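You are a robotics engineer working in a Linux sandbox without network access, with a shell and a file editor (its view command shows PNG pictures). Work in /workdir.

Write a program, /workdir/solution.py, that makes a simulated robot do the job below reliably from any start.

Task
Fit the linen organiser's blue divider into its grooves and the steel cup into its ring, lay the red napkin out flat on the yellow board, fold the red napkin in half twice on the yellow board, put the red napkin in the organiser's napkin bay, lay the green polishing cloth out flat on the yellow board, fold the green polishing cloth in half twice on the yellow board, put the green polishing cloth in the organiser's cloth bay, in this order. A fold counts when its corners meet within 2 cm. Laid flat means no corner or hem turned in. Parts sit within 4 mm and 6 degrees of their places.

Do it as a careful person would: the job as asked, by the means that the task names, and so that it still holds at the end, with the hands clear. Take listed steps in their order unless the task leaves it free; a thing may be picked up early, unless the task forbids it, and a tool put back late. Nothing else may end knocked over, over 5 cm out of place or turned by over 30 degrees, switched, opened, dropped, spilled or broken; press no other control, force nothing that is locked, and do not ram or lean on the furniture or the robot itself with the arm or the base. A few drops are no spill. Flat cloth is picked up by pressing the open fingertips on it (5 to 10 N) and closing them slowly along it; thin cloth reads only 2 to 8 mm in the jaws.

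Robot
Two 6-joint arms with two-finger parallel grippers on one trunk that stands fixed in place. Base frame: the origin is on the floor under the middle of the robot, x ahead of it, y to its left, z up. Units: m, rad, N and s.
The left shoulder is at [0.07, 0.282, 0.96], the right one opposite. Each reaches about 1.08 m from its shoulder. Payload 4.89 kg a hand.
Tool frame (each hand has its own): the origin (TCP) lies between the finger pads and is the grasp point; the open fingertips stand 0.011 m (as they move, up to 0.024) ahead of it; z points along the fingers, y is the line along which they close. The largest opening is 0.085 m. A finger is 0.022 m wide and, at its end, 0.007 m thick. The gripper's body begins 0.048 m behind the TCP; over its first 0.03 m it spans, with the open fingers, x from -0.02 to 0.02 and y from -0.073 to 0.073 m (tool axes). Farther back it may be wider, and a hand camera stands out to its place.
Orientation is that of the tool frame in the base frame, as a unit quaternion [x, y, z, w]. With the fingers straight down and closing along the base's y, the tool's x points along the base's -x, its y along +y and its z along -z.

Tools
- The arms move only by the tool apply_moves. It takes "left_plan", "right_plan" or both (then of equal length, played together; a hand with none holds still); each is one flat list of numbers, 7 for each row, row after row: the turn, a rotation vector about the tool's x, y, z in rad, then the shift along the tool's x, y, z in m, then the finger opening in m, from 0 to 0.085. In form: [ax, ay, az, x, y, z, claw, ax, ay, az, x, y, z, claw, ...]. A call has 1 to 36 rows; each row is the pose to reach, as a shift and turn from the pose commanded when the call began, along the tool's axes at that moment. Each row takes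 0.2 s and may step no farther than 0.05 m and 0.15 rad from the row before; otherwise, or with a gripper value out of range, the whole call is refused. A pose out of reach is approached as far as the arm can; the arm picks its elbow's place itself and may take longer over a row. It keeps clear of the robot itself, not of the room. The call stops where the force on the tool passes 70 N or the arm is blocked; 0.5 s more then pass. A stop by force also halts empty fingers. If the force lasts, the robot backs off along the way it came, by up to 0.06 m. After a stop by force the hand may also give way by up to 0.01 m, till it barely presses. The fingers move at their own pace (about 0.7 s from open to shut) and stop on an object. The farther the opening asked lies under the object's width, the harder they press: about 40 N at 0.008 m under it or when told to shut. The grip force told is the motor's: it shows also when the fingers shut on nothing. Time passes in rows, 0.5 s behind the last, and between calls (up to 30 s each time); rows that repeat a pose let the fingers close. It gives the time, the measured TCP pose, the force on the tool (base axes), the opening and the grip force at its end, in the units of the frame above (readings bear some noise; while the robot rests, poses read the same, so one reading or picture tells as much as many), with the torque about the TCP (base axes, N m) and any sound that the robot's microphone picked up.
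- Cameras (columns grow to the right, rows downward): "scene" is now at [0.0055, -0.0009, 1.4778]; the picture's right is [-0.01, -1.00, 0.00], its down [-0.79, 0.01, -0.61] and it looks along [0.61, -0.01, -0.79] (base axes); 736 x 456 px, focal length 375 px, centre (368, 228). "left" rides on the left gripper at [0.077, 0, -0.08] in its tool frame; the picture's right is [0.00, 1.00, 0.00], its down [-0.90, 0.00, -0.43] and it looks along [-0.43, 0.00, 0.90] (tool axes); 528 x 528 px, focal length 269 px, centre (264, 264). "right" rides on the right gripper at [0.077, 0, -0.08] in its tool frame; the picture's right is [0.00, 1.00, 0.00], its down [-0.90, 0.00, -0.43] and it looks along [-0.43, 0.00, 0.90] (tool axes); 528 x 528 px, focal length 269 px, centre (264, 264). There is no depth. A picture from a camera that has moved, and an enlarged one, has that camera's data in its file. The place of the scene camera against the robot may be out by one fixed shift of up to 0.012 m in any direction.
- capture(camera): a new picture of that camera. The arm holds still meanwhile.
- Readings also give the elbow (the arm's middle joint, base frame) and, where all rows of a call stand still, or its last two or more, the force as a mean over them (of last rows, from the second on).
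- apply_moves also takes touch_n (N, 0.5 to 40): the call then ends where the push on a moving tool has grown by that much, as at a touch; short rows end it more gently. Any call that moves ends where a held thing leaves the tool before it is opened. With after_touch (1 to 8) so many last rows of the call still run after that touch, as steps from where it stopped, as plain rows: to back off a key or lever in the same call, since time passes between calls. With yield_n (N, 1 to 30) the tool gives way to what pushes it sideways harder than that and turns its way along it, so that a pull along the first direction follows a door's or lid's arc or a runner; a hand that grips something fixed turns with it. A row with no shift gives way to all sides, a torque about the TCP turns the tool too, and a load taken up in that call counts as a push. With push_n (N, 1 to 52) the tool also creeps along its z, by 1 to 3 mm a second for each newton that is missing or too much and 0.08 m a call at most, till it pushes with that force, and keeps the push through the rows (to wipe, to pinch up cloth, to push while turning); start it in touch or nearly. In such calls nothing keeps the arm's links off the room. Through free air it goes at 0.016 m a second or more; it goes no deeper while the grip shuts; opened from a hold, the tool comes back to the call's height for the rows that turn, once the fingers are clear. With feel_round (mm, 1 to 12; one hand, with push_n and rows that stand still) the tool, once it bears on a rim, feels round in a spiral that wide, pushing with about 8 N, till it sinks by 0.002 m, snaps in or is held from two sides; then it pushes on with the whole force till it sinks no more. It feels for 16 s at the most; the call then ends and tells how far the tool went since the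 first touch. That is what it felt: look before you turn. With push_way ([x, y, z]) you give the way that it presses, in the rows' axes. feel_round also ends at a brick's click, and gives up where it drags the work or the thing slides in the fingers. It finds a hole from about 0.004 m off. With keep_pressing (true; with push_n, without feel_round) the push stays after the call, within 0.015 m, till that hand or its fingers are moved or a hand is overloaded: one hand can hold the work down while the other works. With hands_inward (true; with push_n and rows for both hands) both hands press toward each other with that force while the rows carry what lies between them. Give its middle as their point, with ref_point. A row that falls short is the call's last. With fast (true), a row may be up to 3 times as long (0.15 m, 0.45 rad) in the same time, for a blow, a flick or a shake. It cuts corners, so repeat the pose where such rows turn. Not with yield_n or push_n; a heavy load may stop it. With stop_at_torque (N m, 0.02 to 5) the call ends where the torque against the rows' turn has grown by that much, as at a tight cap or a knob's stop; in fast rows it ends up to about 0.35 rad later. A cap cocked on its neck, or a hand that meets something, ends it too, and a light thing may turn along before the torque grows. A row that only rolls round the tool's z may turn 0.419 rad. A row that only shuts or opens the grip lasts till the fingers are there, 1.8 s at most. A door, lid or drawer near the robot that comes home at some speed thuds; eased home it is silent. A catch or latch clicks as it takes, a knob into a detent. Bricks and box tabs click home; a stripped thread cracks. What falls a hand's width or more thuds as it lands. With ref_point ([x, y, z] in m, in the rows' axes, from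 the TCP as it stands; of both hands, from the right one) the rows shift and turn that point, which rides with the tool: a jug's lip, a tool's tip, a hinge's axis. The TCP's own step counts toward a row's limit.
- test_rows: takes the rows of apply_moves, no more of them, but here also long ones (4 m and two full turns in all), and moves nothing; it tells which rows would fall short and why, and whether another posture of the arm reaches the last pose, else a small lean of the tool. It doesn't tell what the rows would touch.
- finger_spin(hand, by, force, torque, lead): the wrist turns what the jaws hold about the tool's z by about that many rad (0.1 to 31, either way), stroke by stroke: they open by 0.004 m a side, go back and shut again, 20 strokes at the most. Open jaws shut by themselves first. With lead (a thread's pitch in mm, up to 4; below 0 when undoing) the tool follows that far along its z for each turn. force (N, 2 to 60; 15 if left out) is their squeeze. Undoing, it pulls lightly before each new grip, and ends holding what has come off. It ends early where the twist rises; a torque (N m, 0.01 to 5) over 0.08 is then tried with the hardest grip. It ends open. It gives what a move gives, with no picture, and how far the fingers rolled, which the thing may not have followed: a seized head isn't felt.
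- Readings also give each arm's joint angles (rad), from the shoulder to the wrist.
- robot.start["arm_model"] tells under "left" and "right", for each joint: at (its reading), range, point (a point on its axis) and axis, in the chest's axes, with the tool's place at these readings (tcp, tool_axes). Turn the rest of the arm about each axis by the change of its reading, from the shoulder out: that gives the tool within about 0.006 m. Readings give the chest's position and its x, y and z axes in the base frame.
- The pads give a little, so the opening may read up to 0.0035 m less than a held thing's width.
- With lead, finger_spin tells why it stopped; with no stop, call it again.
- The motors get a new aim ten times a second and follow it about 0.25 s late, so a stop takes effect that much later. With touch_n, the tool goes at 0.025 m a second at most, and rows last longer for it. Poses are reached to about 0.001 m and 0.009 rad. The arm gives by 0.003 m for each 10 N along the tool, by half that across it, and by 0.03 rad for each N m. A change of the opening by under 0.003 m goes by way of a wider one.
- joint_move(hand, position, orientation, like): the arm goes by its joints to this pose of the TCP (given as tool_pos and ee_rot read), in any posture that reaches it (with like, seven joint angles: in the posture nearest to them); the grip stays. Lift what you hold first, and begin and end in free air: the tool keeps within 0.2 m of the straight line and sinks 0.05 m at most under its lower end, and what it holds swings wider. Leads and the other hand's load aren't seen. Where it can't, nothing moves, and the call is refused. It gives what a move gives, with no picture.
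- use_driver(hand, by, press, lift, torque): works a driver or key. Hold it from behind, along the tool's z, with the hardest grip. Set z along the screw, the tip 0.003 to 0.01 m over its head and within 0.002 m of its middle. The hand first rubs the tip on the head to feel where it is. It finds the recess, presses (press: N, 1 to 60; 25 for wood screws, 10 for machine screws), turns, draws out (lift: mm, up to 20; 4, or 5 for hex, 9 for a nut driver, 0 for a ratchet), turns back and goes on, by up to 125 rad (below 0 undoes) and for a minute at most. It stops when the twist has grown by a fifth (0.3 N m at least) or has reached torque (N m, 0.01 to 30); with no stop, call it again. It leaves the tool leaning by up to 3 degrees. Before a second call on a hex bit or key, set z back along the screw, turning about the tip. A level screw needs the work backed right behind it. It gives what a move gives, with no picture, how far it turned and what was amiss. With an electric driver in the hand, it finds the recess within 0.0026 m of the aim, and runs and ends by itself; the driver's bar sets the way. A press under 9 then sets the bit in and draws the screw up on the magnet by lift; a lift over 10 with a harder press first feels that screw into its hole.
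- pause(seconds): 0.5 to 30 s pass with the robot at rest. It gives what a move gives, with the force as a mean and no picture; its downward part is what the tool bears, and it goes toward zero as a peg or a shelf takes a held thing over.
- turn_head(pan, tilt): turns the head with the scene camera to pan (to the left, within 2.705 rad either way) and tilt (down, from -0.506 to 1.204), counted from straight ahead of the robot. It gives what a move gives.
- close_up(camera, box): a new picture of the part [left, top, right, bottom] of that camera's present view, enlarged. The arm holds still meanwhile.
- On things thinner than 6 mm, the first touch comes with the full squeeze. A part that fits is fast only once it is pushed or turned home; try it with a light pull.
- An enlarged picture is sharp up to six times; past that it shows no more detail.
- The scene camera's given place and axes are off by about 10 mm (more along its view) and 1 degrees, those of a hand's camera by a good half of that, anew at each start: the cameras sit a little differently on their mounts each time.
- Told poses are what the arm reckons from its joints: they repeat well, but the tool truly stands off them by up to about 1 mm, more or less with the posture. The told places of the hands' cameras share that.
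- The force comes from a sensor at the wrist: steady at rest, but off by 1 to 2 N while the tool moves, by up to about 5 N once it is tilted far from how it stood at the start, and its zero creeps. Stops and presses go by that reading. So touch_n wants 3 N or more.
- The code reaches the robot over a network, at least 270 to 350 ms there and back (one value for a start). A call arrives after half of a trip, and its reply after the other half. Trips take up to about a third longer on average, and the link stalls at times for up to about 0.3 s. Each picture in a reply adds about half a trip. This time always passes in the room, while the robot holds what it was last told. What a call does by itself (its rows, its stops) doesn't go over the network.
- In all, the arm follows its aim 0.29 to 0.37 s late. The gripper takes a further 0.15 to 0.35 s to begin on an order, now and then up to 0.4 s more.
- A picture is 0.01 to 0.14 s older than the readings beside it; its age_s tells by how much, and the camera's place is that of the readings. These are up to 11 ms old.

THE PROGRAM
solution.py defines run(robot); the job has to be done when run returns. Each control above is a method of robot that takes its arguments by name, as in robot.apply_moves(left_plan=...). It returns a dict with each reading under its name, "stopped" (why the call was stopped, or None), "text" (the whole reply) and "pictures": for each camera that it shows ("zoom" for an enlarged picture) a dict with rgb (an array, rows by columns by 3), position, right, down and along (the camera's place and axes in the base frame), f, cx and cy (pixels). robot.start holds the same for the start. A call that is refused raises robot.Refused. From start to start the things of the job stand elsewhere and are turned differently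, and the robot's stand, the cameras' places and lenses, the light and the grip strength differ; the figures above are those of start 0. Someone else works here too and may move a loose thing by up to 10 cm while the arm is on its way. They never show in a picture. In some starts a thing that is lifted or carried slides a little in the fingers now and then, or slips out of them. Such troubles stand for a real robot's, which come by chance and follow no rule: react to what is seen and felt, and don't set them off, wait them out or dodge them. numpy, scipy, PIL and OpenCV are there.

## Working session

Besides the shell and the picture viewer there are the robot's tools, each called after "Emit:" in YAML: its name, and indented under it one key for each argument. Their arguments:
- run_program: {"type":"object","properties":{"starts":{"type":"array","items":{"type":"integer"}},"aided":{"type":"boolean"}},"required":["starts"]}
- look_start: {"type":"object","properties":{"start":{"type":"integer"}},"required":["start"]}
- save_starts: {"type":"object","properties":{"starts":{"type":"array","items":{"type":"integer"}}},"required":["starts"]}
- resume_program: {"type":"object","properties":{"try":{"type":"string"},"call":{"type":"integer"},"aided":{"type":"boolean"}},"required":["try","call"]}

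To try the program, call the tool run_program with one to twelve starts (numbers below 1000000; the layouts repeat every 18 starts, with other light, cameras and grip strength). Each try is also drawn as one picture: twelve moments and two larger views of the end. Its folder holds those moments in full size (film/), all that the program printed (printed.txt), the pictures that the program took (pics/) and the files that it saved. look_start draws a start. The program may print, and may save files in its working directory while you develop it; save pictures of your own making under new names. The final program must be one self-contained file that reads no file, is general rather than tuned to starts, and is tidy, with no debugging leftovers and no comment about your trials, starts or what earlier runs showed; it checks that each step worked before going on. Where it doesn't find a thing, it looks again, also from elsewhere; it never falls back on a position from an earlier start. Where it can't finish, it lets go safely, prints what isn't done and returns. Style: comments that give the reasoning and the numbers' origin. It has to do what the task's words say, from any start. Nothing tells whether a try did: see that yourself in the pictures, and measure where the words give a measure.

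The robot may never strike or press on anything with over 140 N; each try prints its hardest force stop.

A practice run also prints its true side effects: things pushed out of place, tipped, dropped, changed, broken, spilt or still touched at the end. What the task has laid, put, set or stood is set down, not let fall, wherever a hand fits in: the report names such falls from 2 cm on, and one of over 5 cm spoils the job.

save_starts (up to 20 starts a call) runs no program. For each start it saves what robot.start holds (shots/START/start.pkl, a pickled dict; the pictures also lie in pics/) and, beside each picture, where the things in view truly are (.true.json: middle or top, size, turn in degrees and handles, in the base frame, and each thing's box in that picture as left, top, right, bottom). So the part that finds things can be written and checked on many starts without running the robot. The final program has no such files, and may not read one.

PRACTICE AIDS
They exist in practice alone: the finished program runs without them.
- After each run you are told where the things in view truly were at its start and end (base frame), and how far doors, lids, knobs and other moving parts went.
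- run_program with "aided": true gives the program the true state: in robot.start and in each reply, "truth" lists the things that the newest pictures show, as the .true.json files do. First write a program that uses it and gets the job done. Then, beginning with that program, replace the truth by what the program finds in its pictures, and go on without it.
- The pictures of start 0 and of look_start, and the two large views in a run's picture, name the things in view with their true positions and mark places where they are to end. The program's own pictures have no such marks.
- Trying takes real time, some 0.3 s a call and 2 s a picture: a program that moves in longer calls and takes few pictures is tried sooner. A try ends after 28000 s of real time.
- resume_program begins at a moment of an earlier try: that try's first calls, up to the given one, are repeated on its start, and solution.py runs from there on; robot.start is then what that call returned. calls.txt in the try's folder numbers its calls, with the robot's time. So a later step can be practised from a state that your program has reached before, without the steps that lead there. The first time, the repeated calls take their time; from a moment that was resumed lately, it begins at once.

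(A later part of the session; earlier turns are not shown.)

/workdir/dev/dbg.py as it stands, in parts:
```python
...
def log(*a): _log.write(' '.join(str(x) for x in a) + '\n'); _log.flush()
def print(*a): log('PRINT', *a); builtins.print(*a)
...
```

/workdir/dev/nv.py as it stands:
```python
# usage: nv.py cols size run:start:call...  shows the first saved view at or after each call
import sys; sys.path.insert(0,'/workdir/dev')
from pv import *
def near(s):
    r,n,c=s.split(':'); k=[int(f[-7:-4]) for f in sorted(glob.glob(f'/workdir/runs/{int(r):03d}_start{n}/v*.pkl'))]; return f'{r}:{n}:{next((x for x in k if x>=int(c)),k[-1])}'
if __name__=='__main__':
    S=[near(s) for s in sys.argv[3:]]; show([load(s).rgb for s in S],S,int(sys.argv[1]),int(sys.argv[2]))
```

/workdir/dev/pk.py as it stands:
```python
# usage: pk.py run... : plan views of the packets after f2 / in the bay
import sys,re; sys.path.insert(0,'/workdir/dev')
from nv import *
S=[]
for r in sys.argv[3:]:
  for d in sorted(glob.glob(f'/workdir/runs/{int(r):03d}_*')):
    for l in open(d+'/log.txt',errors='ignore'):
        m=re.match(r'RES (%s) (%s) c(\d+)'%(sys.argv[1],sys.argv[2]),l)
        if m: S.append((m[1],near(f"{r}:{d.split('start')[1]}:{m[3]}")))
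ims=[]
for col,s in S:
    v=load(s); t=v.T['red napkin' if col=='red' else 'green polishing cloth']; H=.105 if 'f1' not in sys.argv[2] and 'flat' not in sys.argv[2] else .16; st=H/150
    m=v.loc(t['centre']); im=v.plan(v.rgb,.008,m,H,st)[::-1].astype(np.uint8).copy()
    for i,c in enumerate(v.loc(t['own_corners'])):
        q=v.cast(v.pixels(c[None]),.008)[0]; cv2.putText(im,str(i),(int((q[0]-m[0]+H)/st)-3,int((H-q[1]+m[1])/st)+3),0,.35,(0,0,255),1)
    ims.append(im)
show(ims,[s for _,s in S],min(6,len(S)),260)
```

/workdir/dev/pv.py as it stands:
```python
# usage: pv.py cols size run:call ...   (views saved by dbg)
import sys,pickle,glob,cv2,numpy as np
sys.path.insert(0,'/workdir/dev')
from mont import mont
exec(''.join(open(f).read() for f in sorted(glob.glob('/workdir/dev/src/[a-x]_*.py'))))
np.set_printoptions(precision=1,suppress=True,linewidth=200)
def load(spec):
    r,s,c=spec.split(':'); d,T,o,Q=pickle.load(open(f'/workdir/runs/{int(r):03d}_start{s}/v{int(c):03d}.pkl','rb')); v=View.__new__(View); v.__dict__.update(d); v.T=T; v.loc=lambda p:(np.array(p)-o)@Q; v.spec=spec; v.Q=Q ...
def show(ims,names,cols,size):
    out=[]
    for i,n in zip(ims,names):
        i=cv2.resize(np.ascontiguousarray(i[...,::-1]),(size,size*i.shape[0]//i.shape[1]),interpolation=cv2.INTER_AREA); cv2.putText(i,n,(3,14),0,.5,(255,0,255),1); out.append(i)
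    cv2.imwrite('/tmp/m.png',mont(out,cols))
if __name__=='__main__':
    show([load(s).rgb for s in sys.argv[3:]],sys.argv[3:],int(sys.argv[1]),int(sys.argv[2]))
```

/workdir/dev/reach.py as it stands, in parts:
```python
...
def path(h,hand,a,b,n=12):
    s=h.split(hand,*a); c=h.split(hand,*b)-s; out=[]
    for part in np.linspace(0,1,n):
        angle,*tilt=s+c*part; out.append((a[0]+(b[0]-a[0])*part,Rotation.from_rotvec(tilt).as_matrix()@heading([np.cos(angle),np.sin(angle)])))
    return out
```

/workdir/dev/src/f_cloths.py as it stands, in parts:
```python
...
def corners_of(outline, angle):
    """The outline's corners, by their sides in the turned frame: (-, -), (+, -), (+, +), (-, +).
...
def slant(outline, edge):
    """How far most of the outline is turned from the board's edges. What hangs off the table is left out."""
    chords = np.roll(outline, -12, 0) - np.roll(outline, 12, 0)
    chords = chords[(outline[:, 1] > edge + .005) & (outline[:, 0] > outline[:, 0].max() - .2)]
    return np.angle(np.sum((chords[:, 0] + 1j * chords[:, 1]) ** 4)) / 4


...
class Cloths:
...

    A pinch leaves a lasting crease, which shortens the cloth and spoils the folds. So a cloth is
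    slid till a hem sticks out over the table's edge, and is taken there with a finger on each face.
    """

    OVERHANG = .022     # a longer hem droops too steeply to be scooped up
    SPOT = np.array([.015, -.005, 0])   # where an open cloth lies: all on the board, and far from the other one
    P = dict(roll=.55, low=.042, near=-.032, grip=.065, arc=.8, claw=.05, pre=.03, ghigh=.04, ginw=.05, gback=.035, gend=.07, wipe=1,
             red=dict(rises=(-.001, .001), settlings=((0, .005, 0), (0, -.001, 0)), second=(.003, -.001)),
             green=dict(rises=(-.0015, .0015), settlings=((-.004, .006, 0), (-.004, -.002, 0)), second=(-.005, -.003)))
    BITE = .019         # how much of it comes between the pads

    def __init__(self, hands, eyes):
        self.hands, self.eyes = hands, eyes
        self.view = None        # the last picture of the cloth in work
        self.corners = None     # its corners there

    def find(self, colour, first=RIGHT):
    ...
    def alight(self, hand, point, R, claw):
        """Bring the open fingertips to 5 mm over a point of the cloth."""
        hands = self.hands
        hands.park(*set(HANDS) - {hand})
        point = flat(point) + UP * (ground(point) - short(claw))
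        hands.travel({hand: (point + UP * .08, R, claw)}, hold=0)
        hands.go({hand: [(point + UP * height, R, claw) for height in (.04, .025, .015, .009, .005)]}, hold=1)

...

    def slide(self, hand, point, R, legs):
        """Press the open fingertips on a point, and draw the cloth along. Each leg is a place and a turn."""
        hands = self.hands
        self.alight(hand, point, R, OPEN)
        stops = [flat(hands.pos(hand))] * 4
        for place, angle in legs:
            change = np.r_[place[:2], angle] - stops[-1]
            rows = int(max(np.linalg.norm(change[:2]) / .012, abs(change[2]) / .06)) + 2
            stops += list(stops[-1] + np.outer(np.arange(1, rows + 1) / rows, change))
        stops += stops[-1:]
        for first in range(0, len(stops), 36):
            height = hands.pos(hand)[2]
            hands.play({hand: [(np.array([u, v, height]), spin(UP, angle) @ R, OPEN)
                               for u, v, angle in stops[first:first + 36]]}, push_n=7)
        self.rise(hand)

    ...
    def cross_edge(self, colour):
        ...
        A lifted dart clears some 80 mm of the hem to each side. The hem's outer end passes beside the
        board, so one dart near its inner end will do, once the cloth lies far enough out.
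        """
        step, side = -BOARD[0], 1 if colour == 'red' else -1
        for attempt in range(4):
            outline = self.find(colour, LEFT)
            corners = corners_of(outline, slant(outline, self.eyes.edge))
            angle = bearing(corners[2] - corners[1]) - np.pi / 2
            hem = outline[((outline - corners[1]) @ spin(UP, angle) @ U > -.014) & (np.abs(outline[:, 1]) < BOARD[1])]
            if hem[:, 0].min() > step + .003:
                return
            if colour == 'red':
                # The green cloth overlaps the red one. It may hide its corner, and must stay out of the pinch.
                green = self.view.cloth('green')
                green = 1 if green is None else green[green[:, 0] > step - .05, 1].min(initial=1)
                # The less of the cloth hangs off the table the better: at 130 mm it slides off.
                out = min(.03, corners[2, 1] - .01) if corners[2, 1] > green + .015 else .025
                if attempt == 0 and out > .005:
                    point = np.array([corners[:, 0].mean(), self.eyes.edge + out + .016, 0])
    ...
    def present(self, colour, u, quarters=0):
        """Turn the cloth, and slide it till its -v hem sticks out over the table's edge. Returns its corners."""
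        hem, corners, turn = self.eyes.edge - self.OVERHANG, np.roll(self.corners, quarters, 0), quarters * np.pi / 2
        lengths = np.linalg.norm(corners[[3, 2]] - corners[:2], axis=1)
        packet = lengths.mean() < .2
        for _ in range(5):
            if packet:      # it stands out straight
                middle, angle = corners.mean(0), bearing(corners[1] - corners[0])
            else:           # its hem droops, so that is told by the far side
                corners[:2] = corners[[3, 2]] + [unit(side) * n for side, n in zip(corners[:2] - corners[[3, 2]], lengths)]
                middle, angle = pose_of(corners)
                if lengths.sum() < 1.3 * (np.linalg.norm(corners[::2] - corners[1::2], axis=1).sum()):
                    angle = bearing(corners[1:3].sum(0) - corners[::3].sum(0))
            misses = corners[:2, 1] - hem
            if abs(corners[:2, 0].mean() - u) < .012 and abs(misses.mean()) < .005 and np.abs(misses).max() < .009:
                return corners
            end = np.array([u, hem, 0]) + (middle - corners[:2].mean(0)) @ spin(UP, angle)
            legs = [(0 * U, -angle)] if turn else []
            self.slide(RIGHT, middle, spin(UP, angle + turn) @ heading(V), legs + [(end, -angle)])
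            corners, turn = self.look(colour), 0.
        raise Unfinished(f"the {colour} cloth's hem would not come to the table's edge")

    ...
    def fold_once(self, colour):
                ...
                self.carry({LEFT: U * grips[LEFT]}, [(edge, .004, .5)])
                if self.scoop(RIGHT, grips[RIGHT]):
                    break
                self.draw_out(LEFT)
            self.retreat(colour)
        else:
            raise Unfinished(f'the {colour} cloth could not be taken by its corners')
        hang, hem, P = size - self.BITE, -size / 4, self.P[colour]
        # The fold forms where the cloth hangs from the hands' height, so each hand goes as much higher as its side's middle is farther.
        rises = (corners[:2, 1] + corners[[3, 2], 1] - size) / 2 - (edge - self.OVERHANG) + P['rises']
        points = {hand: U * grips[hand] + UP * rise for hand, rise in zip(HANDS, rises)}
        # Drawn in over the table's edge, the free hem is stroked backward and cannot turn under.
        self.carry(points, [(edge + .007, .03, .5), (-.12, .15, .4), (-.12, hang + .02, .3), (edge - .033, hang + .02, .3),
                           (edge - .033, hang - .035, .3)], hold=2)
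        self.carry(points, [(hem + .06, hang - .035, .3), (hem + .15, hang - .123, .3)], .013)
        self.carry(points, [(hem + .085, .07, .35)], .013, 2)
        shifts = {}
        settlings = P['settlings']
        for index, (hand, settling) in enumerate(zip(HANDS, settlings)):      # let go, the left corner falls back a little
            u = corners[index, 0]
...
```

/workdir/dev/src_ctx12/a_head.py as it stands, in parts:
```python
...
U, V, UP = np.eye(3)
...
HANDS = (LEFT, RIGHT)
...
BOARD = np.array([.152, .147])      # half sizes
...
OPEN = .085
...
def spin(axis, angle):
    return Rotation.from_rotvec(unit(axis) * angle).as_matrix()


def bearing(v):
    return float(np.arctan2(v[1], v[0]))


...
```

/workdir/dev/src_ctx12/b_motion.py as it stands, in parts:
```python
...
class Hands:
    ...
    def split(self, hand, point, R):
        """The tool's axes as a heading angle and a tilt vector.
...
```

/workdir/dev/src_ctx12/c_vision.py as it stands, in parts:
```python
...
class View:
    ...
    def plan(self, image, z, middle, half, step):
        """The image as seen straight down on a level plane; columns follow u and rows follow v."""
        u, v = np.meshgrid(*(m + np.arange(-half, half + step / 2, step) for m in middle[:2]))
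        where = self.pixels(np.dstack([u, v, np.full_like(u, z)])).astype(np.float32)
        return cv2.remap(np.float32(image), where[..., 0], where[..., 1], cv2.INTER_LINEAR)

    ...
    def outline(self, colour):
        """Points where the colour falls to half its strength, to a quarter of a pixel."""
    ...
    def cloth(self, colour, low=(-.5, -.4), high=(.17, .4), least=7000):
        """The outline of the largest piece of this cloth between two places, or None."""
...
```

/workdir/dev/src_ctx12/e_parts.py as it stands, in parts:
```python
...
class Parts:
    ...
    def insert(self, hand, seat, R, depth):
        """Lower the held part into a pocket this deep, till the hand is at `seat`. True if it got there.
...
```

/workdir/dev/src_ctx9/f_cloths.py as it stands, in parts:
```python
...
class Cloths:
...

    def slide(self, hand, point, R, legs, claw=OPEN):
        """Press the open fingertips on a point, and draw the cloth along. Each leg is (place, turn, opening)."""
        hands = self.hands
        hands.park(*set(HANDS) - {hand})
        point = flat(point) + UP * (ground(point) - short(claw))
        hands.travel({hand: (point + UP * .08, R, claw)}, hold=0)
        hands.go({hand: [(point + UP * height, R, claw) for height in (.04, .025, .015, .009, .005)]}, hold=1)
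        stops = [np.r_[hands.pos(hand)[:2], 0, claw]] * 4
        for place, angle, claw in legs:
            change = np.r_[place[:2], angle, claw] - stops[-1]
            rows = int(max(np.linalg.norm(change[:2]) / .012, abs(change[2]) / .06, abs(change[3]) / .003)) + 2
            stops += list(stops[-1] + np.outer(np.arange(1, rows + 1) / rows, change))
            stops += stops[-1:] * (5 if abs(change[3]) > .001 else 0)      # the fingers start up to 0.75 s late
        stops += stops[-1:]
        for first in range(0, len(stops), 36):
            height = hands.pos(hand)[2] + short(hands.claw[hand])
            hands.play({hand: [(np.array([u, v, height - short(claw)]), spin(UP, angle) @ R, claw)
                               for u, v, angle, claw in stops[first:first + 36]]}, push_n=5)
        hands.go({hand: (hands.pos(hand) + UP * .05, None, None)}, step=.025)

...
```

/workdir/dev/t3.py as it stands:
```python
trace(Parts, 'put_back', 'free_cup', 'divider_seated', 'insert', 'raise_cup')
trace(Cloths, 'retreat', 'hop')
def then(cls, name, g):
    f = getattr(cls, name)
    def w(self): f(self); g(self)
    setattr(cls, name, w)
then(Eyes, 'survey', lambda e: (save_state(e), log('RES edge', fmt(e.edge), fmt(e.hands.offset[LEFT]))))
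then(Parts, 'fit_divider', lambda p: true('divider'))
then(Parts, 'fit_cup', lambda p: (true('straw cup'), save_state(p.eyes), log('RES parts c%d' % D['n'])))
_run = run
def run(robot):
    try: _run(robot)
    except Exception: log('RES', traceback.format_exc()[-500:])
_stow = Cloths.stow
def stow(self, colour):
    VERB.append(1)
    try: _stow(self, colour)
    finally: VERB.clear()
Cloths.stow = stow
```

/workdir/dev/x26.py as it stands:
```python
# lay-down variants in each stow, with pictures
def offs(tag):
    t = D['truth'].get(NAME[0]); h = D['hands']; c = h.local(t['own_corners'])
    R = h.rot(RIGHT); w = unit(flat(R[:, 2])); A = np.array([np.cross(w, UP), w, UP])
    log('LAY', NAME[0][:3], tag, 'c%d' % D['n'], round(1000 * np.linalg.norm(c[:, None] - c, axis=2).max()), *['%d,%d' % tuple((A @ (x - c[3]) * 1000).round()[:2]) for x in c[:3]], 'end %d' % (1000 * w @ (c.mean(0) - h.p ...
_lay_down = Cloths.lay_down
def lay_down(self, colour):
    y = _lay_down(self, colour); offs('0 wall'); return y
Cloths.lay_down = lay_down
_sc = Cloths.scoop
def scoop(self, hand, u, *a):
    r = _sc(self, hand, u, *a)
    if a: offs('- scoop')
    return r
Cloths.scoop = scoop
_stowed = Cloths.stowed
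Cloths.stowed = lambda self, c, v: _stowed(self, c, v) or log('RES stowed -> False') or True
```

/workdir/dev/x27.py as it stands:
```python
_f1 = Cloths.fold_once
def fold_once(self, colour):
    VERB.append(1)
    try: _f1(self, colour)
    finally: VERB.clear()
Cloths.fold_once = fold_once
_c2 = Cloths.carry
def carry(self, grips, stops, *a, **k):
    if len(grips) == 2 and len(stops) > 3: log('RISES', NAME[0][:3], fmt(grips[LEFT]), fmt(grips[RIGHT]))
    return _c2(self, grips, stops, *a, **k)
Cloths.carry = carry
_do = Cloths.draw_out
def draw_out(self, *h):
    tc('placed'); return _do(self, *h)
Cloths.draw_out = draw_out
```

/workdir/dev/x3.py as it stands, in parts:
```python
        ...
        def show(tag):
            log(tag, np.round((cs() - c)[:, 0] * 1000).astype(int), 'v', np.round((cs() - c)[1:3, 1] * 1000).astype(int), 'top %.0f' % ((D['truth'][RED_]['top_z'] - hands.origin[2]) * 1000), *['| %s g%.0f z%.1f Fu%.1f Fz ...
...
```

```bash
cd /workdir/dev; cat > f1.py <<'E'
import sys,glob,re,numpy as np
for r in sys.argv[2:]:
  for d in sorted(glob.glob(f'/workdir/runs/{int(r):03d}_*')):
    on=False
    for l in open(d+'/log.txt',errors='ignore'):
        w=l.split()
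        C=lambda: np.array([x.split(',') for x in w[2:6]],int)
        if len(w)>6 and w[1]=='slide' and not on: last=C()
        if re.match(r'RES %s flat'%sys.argv[1],l): on=True; car=[]; L=np.linalg.norm((last[[3,2]]-last[:2])[:,:2],axis=1).round()
        elif on and w[0]=='RISES': car=[]; ri=[float(x.strip('[]').split(',')[2]) for x in w[2:4]]
        elif on and len(w)>6 and w[1]=='carry': car.append(C())
        elif on and len(w)>6 and w[1]=='placed': pl=C()
        elif on and len(w)>6 and w[1]=='draw_out': do=C()
        elif on and re.match(r'RES %s f1'%sys.argv[1],l):
            on=False; a=car[1]
            print(r,d[-3:],'L',L,'rise',ri,'apex z',a[:2,2],'z-L/2',a[:2,2]-L/2,'span',a[:2,1]-a[[3,2],1],'du',a[:2,0]-a[[3,2],0],'drag',(pl-a)[[3,2],1],'placed',pl[:2,1]-pl[[3,2],1],'END',*w[6:8])
E
python3 f1.py gre 82; python3 f1.py red 82; python3 pk.py gre f1 82
```

```text
82 176 L [262. 256.] rise [-2.6, 0.7] apex z [140 137] z-L/2 [9. 9.] span [147 149] du [ 4 -5] drag [ 3 -4] placed [8 9] END 2,-4 -3,1
82 180 L [262. 255.] rise [-3.4, 1.0] apex z [139 138] z-L/2 [ 8.  10.5] span [150 150] du [ 0 -9] drag [ 4 -8] placed [ 8 12] END 1,-3 -4,4
82 183 L [262. 255.] rise [0.3, 2.1] apex z [140 138] z-L/2 [ 9.  10.5] span [148 152] du [-1 -5] drag [ 3 -6] placed [ 7 12] END 2,-4 -3,4
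82 186 L [262. 258.] rise [2.2, 1.1] apex z [143 137] z-L/2 [12.  8.] span [138 144] du [ 5 -4] drag [ 2 -7] placed [ 5 13] END 5,-8 -2,4
82 187 L [263. 257.] rise [2.4, 2.3] apex z [142 135] z-L/2 [10.5  6.5] span [144 152] du [ 3 -2] drag [ 2 -5] placed [ 5 13] END 3,-6 -1,6
82 190 L [262. 257.] rise [-1.5, 1.4] apex z [139 140] z-L/2 [ 8.  11.5] span [145 141] du [ -5 -11] drag [ 4 -9] placed [ 7 11] END 3,-4 -4,2
82 191 L [264. 255.] rise [-0.5, 0.7] apex z [141 129] z-L/2 [9.  1.5] span [147 163] du [ 13 -13] drag [0 0] placed [11 12] END 1,5 -4,8
82 193 L [262. 256.] rise [-1.1, 1.2] apex z [140 146] z-L/2 [ 9. 18.] span [143 142] du [  0 -10] drag [ 3 -5] placed [9 5] END 2,-5 -4,-2
82 196 L [262. 253.] rise [-3.5, -0.2] apex z [139 135] z-L/2 [8.  8.5] span [144 155] du [8 0] drag [ 2 -5] placed [10  9] END 1,-1 -3,3
82 199 L [262. 257.] rise [-2.2, 2.2] apex z [136 137] z-L/2 [5.  8.5] span [148 154] du [-1 -9] drag [ 3 -5] placed [ 9 14] END 1,0 -3,8
82 176 L [251. 247.] rise [0.3, 4.2] apex z [130 127] z-L/2 [4.5 3.5] span [144 147] du [-1 -1] drag [1 0] placed [9 7] END -1,-1 -1,2
82 180 L [249. 249.] rise [1.8, 3.8] apex z [126 130] z-L/2 [1.5 5.5] span [153 145] du [ -9 -10] drag [ 3 -5] placed [ 8 12] END -1,-2 0,4
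82 183 L [251. 247.] rise [1.1, 3.0] apex z [130 129] z-L/2 [4.5 5.5] span [145 145] du [-1 -7] drag [ 1 -2] placed [8 9] END 1,-2 -1,1
82 186 L [252. 247.] rise [1.9, 2.4] apex z [128 127] z-L/2 [2.  3.5] span [146 147] du [-1 -4] drag [ 1 -2] placed [10  9] END 1,-1 -2,2
82 187 L [251. 248.] rise [1.2, 2.6] apex z [130 128] z-L/2 [4.5 4. ] span [146 144] du [-3 -4] drag [ 1 -1] placed [8 8] END 1,-2 -1,1
82 190 L [252. 249.] rise [4.3, 2.8] apex z [127 129] z-L/2 [1.  4.5] span [152 147] du [-7 -9] drag [ 2 -3] placed [ 7 14] END 1,-1 0,6
82 191 L [252. 252.] rise [2.9, 3.4] apex z [132 130] z-L/2 [6. 4.] span [147 144] du [ 1 -4] drag [ 3 -3] placed [8 9] END 2,-2 -1,2
82 193 L [252. 247.] rise [0.3, 0.7] apex z [129 126] z-L/2 [3.  2.5] span [146 144] du [ 0 -2] drag [2 0] placed [9 9] END 1,-1 0,1
82 196 L [251. 246.] rise [-4.0, 5.9] apex z [126 131] z-L/2 [0.5 8. ] span [150 140] du [-8 -7] drag [ 2 -3] placed [13  5] END -2,1 -3,-4
82 199 L [251. 251.] rise [2.2, 3.6] apex z [127 130] z-L/2 [1.5 4.5] span [147 143] du [-3 -6] drag [ 1 -3] placed [11 11] END 1,-1 -1,3
```

View /tmp/m.png

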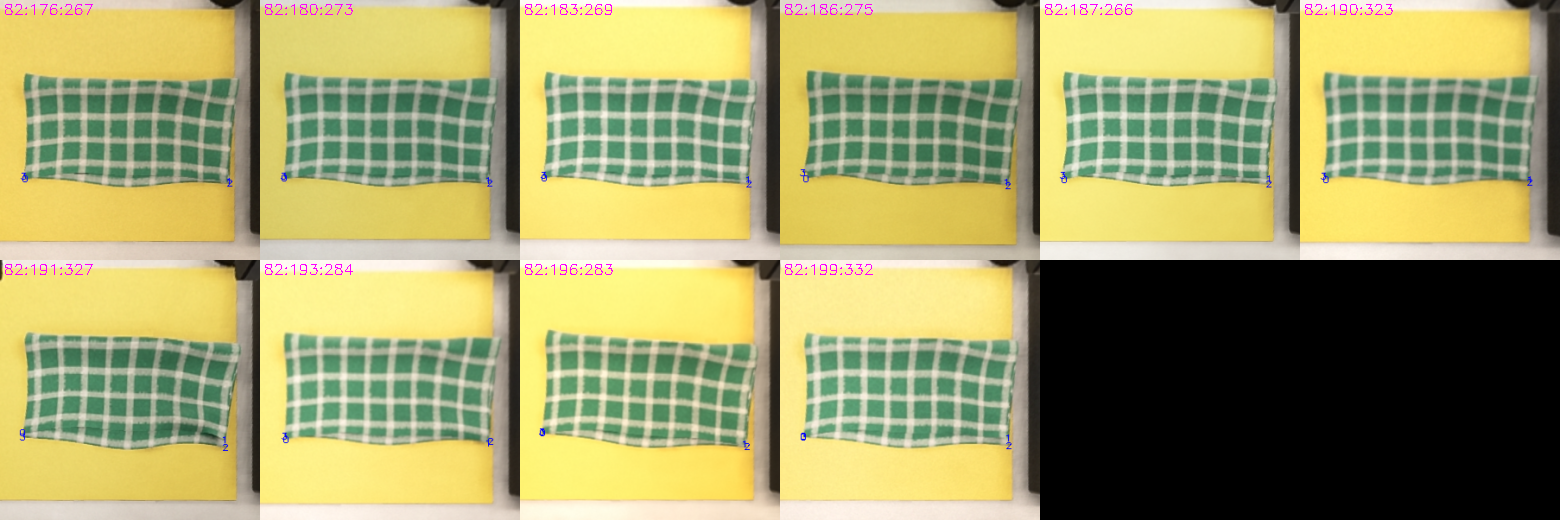

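```bash
cd /workdir/dev; python3 nv.py 4 390 82:191:277 82:191:286 82:191:292 82:191:299; grep -m1 -o '"name": "divider rest"[^}]*' ../shots/11/pics/*scene*.true.json | cut -c1-400
```

```text
"name": "divider rest", "centre": [0.793, -0.017, 0.75], "size": [0.1, 0.044, 0.02], "yaw": -44.0, "tilt": 0, "foot_top_z": [0.74, 0.76], "box": [356, 147, 382, 170]
```

View /tmp/m.png

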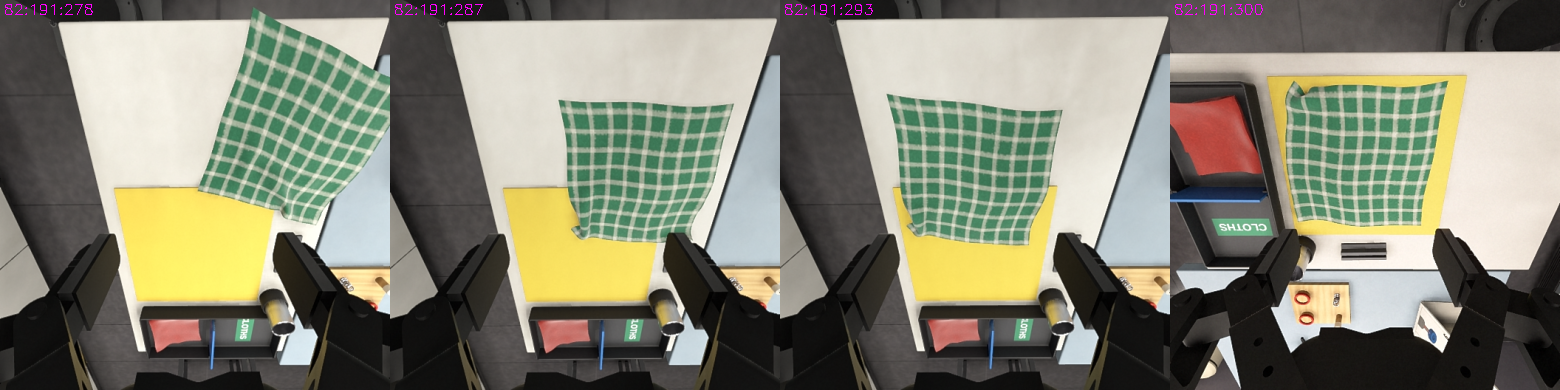

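```bash
cd /workdir/dev; cat > hp2.py <<'E'
import sys,glob,re,numpy as np
rows=[]
for r in sys.argv[1:]:
  for d in sorted(glob.glob(f'/workdir/runs/{int(r):03d}_*')):
    L=open(d+'/log.txt',errors='ignore').read().split('\n')
    i=[k for k,l in enumerate(L) if l.startswith('RES red bay')]
    if not i: continue
    L=L[i[0]+1:]; seen=[l.split()[1:] for l in L if 'seen' in l][0]; c=np.array([x.split(',') for x in seen],int)
    hop=[l.split() for l in L if ' hop ' in l]; fl=[l.split() for l in L if l.startswith('RES gre flat')]; f1=[l.split() for l in L if l.startswith('RES gre f1')]
    a=np.arctan2(*(c[2]-c[1])[::-1])-np.pi/2
    rows.append((c[1,0]-a*100,'%s %s c1 %s c2 %s a %.2f hops %d flat %s f1 %s'%(r,d[-3:],c[1],c[2],a,len(hop),fl and fl[0][4:],f1 and f1[0][6:8])))
for _,s in sorted(rows): print(s.replace("'",''))
E
python3 hp2.py 77 81 82
```

```text
81 182 c1 [-185  -30] c2 [-141  232] a -0.17 hops 1 flat [254, 359, top, 8] f1 [6,-8, -2,4]
82 186 c1 [-169    4] c2 [-162  272] a -0.03 hops 1 flat [256, 361, top, 7] f1 [5,-8, -2,4]
81 186 c1 [-169    5] c2 [-161  271] a -0.03 hops 1 flat [255, 360, top, 6] f1 [6,-6, 1,7]
77 180 c1 [-162   -6] c2 [-169  260] a 0.03 hops 1 flat [255, 359, top, 8] f1 [3,-3, 0,7]
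82 180 c1 [-162   -7] c2 [-168  260] a 0.02 hops 1 flat [255, 360, top, 8] f1 [1,-3, -4,4]
82 187 c1 [-177  -10] c2 [-143  254] a -0.13 hops 1 flat [255, 361, top, 7] f1 [3,-6, -1,6]
81 198 c1 [-163   -8] c2 [-166  259] a 0.01 hops 1 flat [255, 360, top, 8] f1 [6,-6, -3,1]
82 193 c1 [-169    8] c2 [-156  273] a -0.05 hops 1 flat [255, 362, top, 8] f1 [2,-5, -4,-2]
81 187 c1 [-177  -10] c2 [-142  254] a -0.13 hops 1 flat [256, 362, top, 7] f1 [6,-6, -1,6]
81 193 c1 [-169    9] c2 [-145  262] a -0.09 hops 1 flat [254, 359, top, 8] f1 [8,-9, -1,4]
81 199 c1 [-154   10] c2 [-164  277] a 0.04 hops 1 flat [254, 360, top, 6] f1 [4,-1, -3,7]
82 199 c1 [-153   10] c2 [-164  277] a 0.04 hops 1 flat [253, 358, top, 6] f1 [1,0, -3,8]
82 190 c1 [-153   -9] c2 [-157  256] a 0.02 hops 1 flat [254, 360, top, 7] f1 [3,-4, -4,2]
81 181 c1 [-153    9] c2 [-148  263] a -0.02 hops 1 flat [257, 364, top, 5] f1 [3,-3, -3,0]
82 183 c1 [-159   13] c2 [-125  268] a -0.13 hops 1 flat [255, 361, top, 7] f1 [2,-4, -3,4]
82 176 c1 [-155  -48] c2 [-129  217] a -0.10 hops 1 flat [254, 360, top, 9] f1 [2,-4, -3,1]
81 194 c1 [-154  -47] c2 [-130  216] a -0.09 hops 1 flat [253, 360, top, 7] f1 [7,-7, -1,4]
77 183 c1 [-157   15] c2 [-125  270] a -0.12 hops 1 flat [256, 361, top, 6] f1 [4,-1, 1,10]
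77 176 c1 [-154  -49] c2 [-128  216] a -0.10 hops 1 flat [252, 359, top, 7] f1 [4,-6, 1,8]
81 176 c1 [-154  -48] c2 [-128  217] a -0.10 hops 1 flat [254, 359, top, 7] f1 [4,-3, 0,7]
81 195 c1 [-167  -28] c2 [-103  220] a -0.25 hops 1 flat [255, 359, top, 6] f1 [0,-1, -4,1]
77 197 c1 [-135    4] c2 [-142  263] a 0.03 hops 0 flat [260, 366, top, 2] f1 [1,-2, -1,3]
81 191 c1 [-156   -5] c2 [-89 258] a -0.25 hops 1 flat [253, 361, top, 10] f1 [1,-6, -8,4]
77 192 c1 [-132   13] c2 [-128  269] a -0.02 hops 0 flat [260, 367, top, 2] f1 [5,-8, 3,3]
82 196 c1 [-155  -30] c2 [-77 217] a -0.31 hops 1 flat [254, 359, top, 7] f1 [1,-1, -3,3]
81 189 c1 [-141   -1] c2 [-93 259] a -0.18 hops 1 flat [254, 360, top, 10] f1 [2,-4, -1,2]
82 191 c1 [-155   -5] c2 [-72 233] a -0.34 hops 1 flat [235, 346, top, 14] f1 [1,5, -4,8]
```

```bash
cd /workdir/dev; cat > hp3.py <<'E'
import sys,re; sys.path.insert(0,'/workdir/dev')
from nv import *
ims=[];S=[]
for s in sys.argv[1:]:
    r,n=s.split(':'); d=f'/workdir/runs/{int(r):03d}_start{n}'
    c=int(re.search(r'RES red bay c(\d+)',open(d+'/log.txt').read())[1]); v=load(near(f'{s}:{c+1}')); t=v.T['green polishing cloth']
    C=v.loc(t['own_corners']); o=v.cloth('green'); cs=corners_of(o,slant(o,-.177)); a=bearing(cs[2]-cs[1])-np.pi/2
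    hem=o[((o-cs[1])@spin(UP,a)@U>-.014)&(np.abs(o[:,1])<.147)]
    side=o[(o[:,0]>-.2)&(o[:,1]>cs[1,1]+.005)&(o[:,1]<.147)]
    front=[round(1000*side[np.abs(side[:,1]-cs[1,1]-k)<.002,0].max(initial=-1)) for k in (.01,.02,.03,.04,.06,.08,.1)]
    print(s,'true c1',(C[1]*1000).round(),'seen',(cs[1]*1000).round(),'a %.2f'%a,'hem min',round(hem[:,0].min()*1000),'front',front)
    H=.1; im=v.plan(v.rgb,0,(-.15,.07),H,H/150)[::-1].astype(np.uint8).copy(); ims.append(im); S.append(s)
show(ims,S,6,260)
E
python3 hp3.py 81:191 82:191 82:196 81:189 81:195 82:176 82:183 81:181 82:190 82:199 77:197 77:192
```

```text
81:191 true c1 [-150.    1.    1.] seen [-156.   -5.    0.] a -0.25 hem min -169 front [-152, -149, -147, -146, -141, -136, -130]
82:191 true c1 [-148.    1.    2.] seen [-155.   -5.    0.] a -0.33 hem min -168 front [-147, -145, -143, -140, -134, -128, -121]
82:196 true c1 [-157.  -19.   -1.] seen [-155.  -30.    0.] a -0.30 hem min -168 front [-155, -155, -154, -151, -144, -137, -128]
81:189 true c1 [-140.   -1.    2.] seen [-141.   -1.    0.] a -0.19 hem min -156 front [-140, -138, -138, -136, -133, -126, -123]
81:195 true c1 [-165.  -22.   -3.] seen [-167.  -28.    0.] a -0.25 hem min -180 front [-165, -163, -162, -162, -158, -155, -151]
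82:176 true c1 [-154.  -40.    0.] seen [-155.  -48.    0.] a -0.10 hem min -169 front [-154, -154, -154, -153, -150, -146, -143]
82:183 true c1 [-156.   22.   -3.] seen [-159.   13.    0.] a -0.13 hem min -173 front [-159, -159, -159, -158, -158, -156, -152]
81:181 true c1 [-148.   19.    2.] seen [-153.    9.    0.] a -0.02 hem min -166 front [-150, -151, -152, -152, -154, -153, -152]
82:190 true c1 [-155.    2.    6.] seen [-153.   -9.    0.] a 0.02 hem min -167 front [-154, -156, -156, -156, -155, -154, -154]
82:199 true c1 [-149.   20.    2.] seen [-153.   10.    0.] a 0.04 hem min -167 front [-150, -150, -151, -152, -153, -153, -151]
77:197 true c1 [-136.    4.    4.] seen [-135.    4.    0.] a 0.03 hem min -148 front [-137, -138, -139, -140, -140, -140, -140]
77:192 true c1 [-133.   12.    3.] seen [-132.   13.    0.] a -0.02 hem min -146 front [-133, -133, -133, -133, -133, -131, -127]
```

View /tmp/m.png

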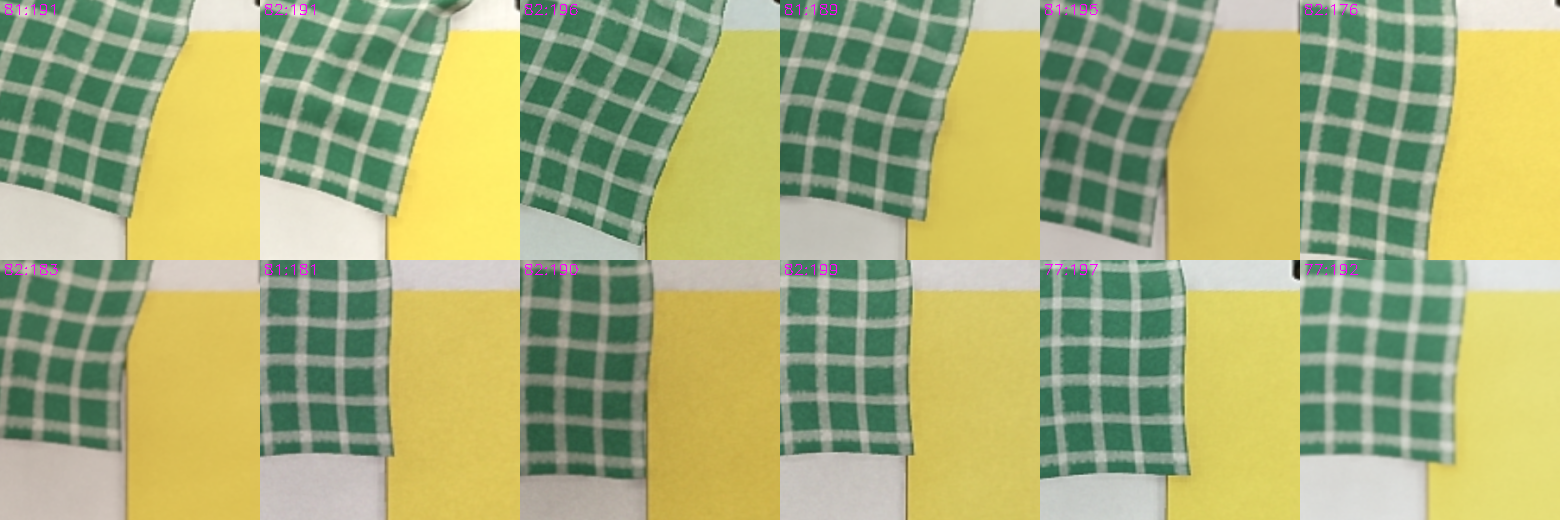

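```bash
cd /workdir/dev; python3 - <<'E'
s=open('src/f_cloths.py').read()
def rep(a,b):
    global s
    assert s.count(a)==1,a
    s=s.replace(a,b)
rep('''        # The fold forms where the cloth hangs from the hands' height, so each hand goes as much higher as its side's middle is farther.
        rises = (corners[:2, 1] + corners[[3, 2], 1] - size) / 2 - (edge - self.OVERHANG) + P['rises']
        points = {hand: U * grips[hand] + UP * rise for hand, rise in zip(HANDS, rises)}
''','''        # A hand's height sets where the fold forms on its side. Pulling afterwards only drags the whole cloth.
        points = {hand: U * (grips[hand] - .007) + UP * rise for hand, rise in zip(HANDS, P['rises'])}
''')
rep('''red=dict(rises=(-.001, .001), settlings=((0, .005, 0), (0, -.001, 0))''','''red=dict(rises=(0, .006), settlings=((0, .004, 0), (0, 0, 0))''')
rep('''green=dict(rises=(-.0015, .0015), settlings=((-.004, .006, 0), (-.004, -.002, 0)), second=(-.005, -.003))''','''green=dict(rises=(-.005, .009), settlings=((-.005, .007, 0), (-.005, -.003, 0)), second=(-.005, -.001))''')
rep('''            hem = outline[((outline - corners[1]) @ spin(UP, angle) @ U > -.014) & (np.abs(outline[:, 1]) < BOARD[1])]
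            if hem[:, 0].min() > step + .003:''','''            hem = outline[((outline - corners[1]) @ spin(UP, angle) @ U > -.014)
                          & (outline[:, 1] > corners[1, 1] + .02) & (np.abs(outline[:, 1]) < BOARD[1])]
            if hem[:, 0].min() > step + .002:''')
rep('''    def slide(self, hand, point, R, legs):''','''    def slide(self, hand, point, R, legs, claw=OPEN):''')
rep('''        self.alight(hand, point, R, OPEN)
        stops''','''        self.alight(hand, point, R, claw)
        stops''')
rep('''spin(UP, angle) @ R, OPEN)
                               for''','''spin(UP, angle) @ R, claw)
                               for''')
rep('''legs + [(end, -angle)])''','''legs + [(end, -angle)],
                       .05 if packet else OPEN)     # wider, a finger would land on the packet's raised fold''')
open('src/f_cloths.py','w').write(s)
E
./mk.sh dbg.py hooks.py t3.py x26.py x27.py
```

```text
ok
```

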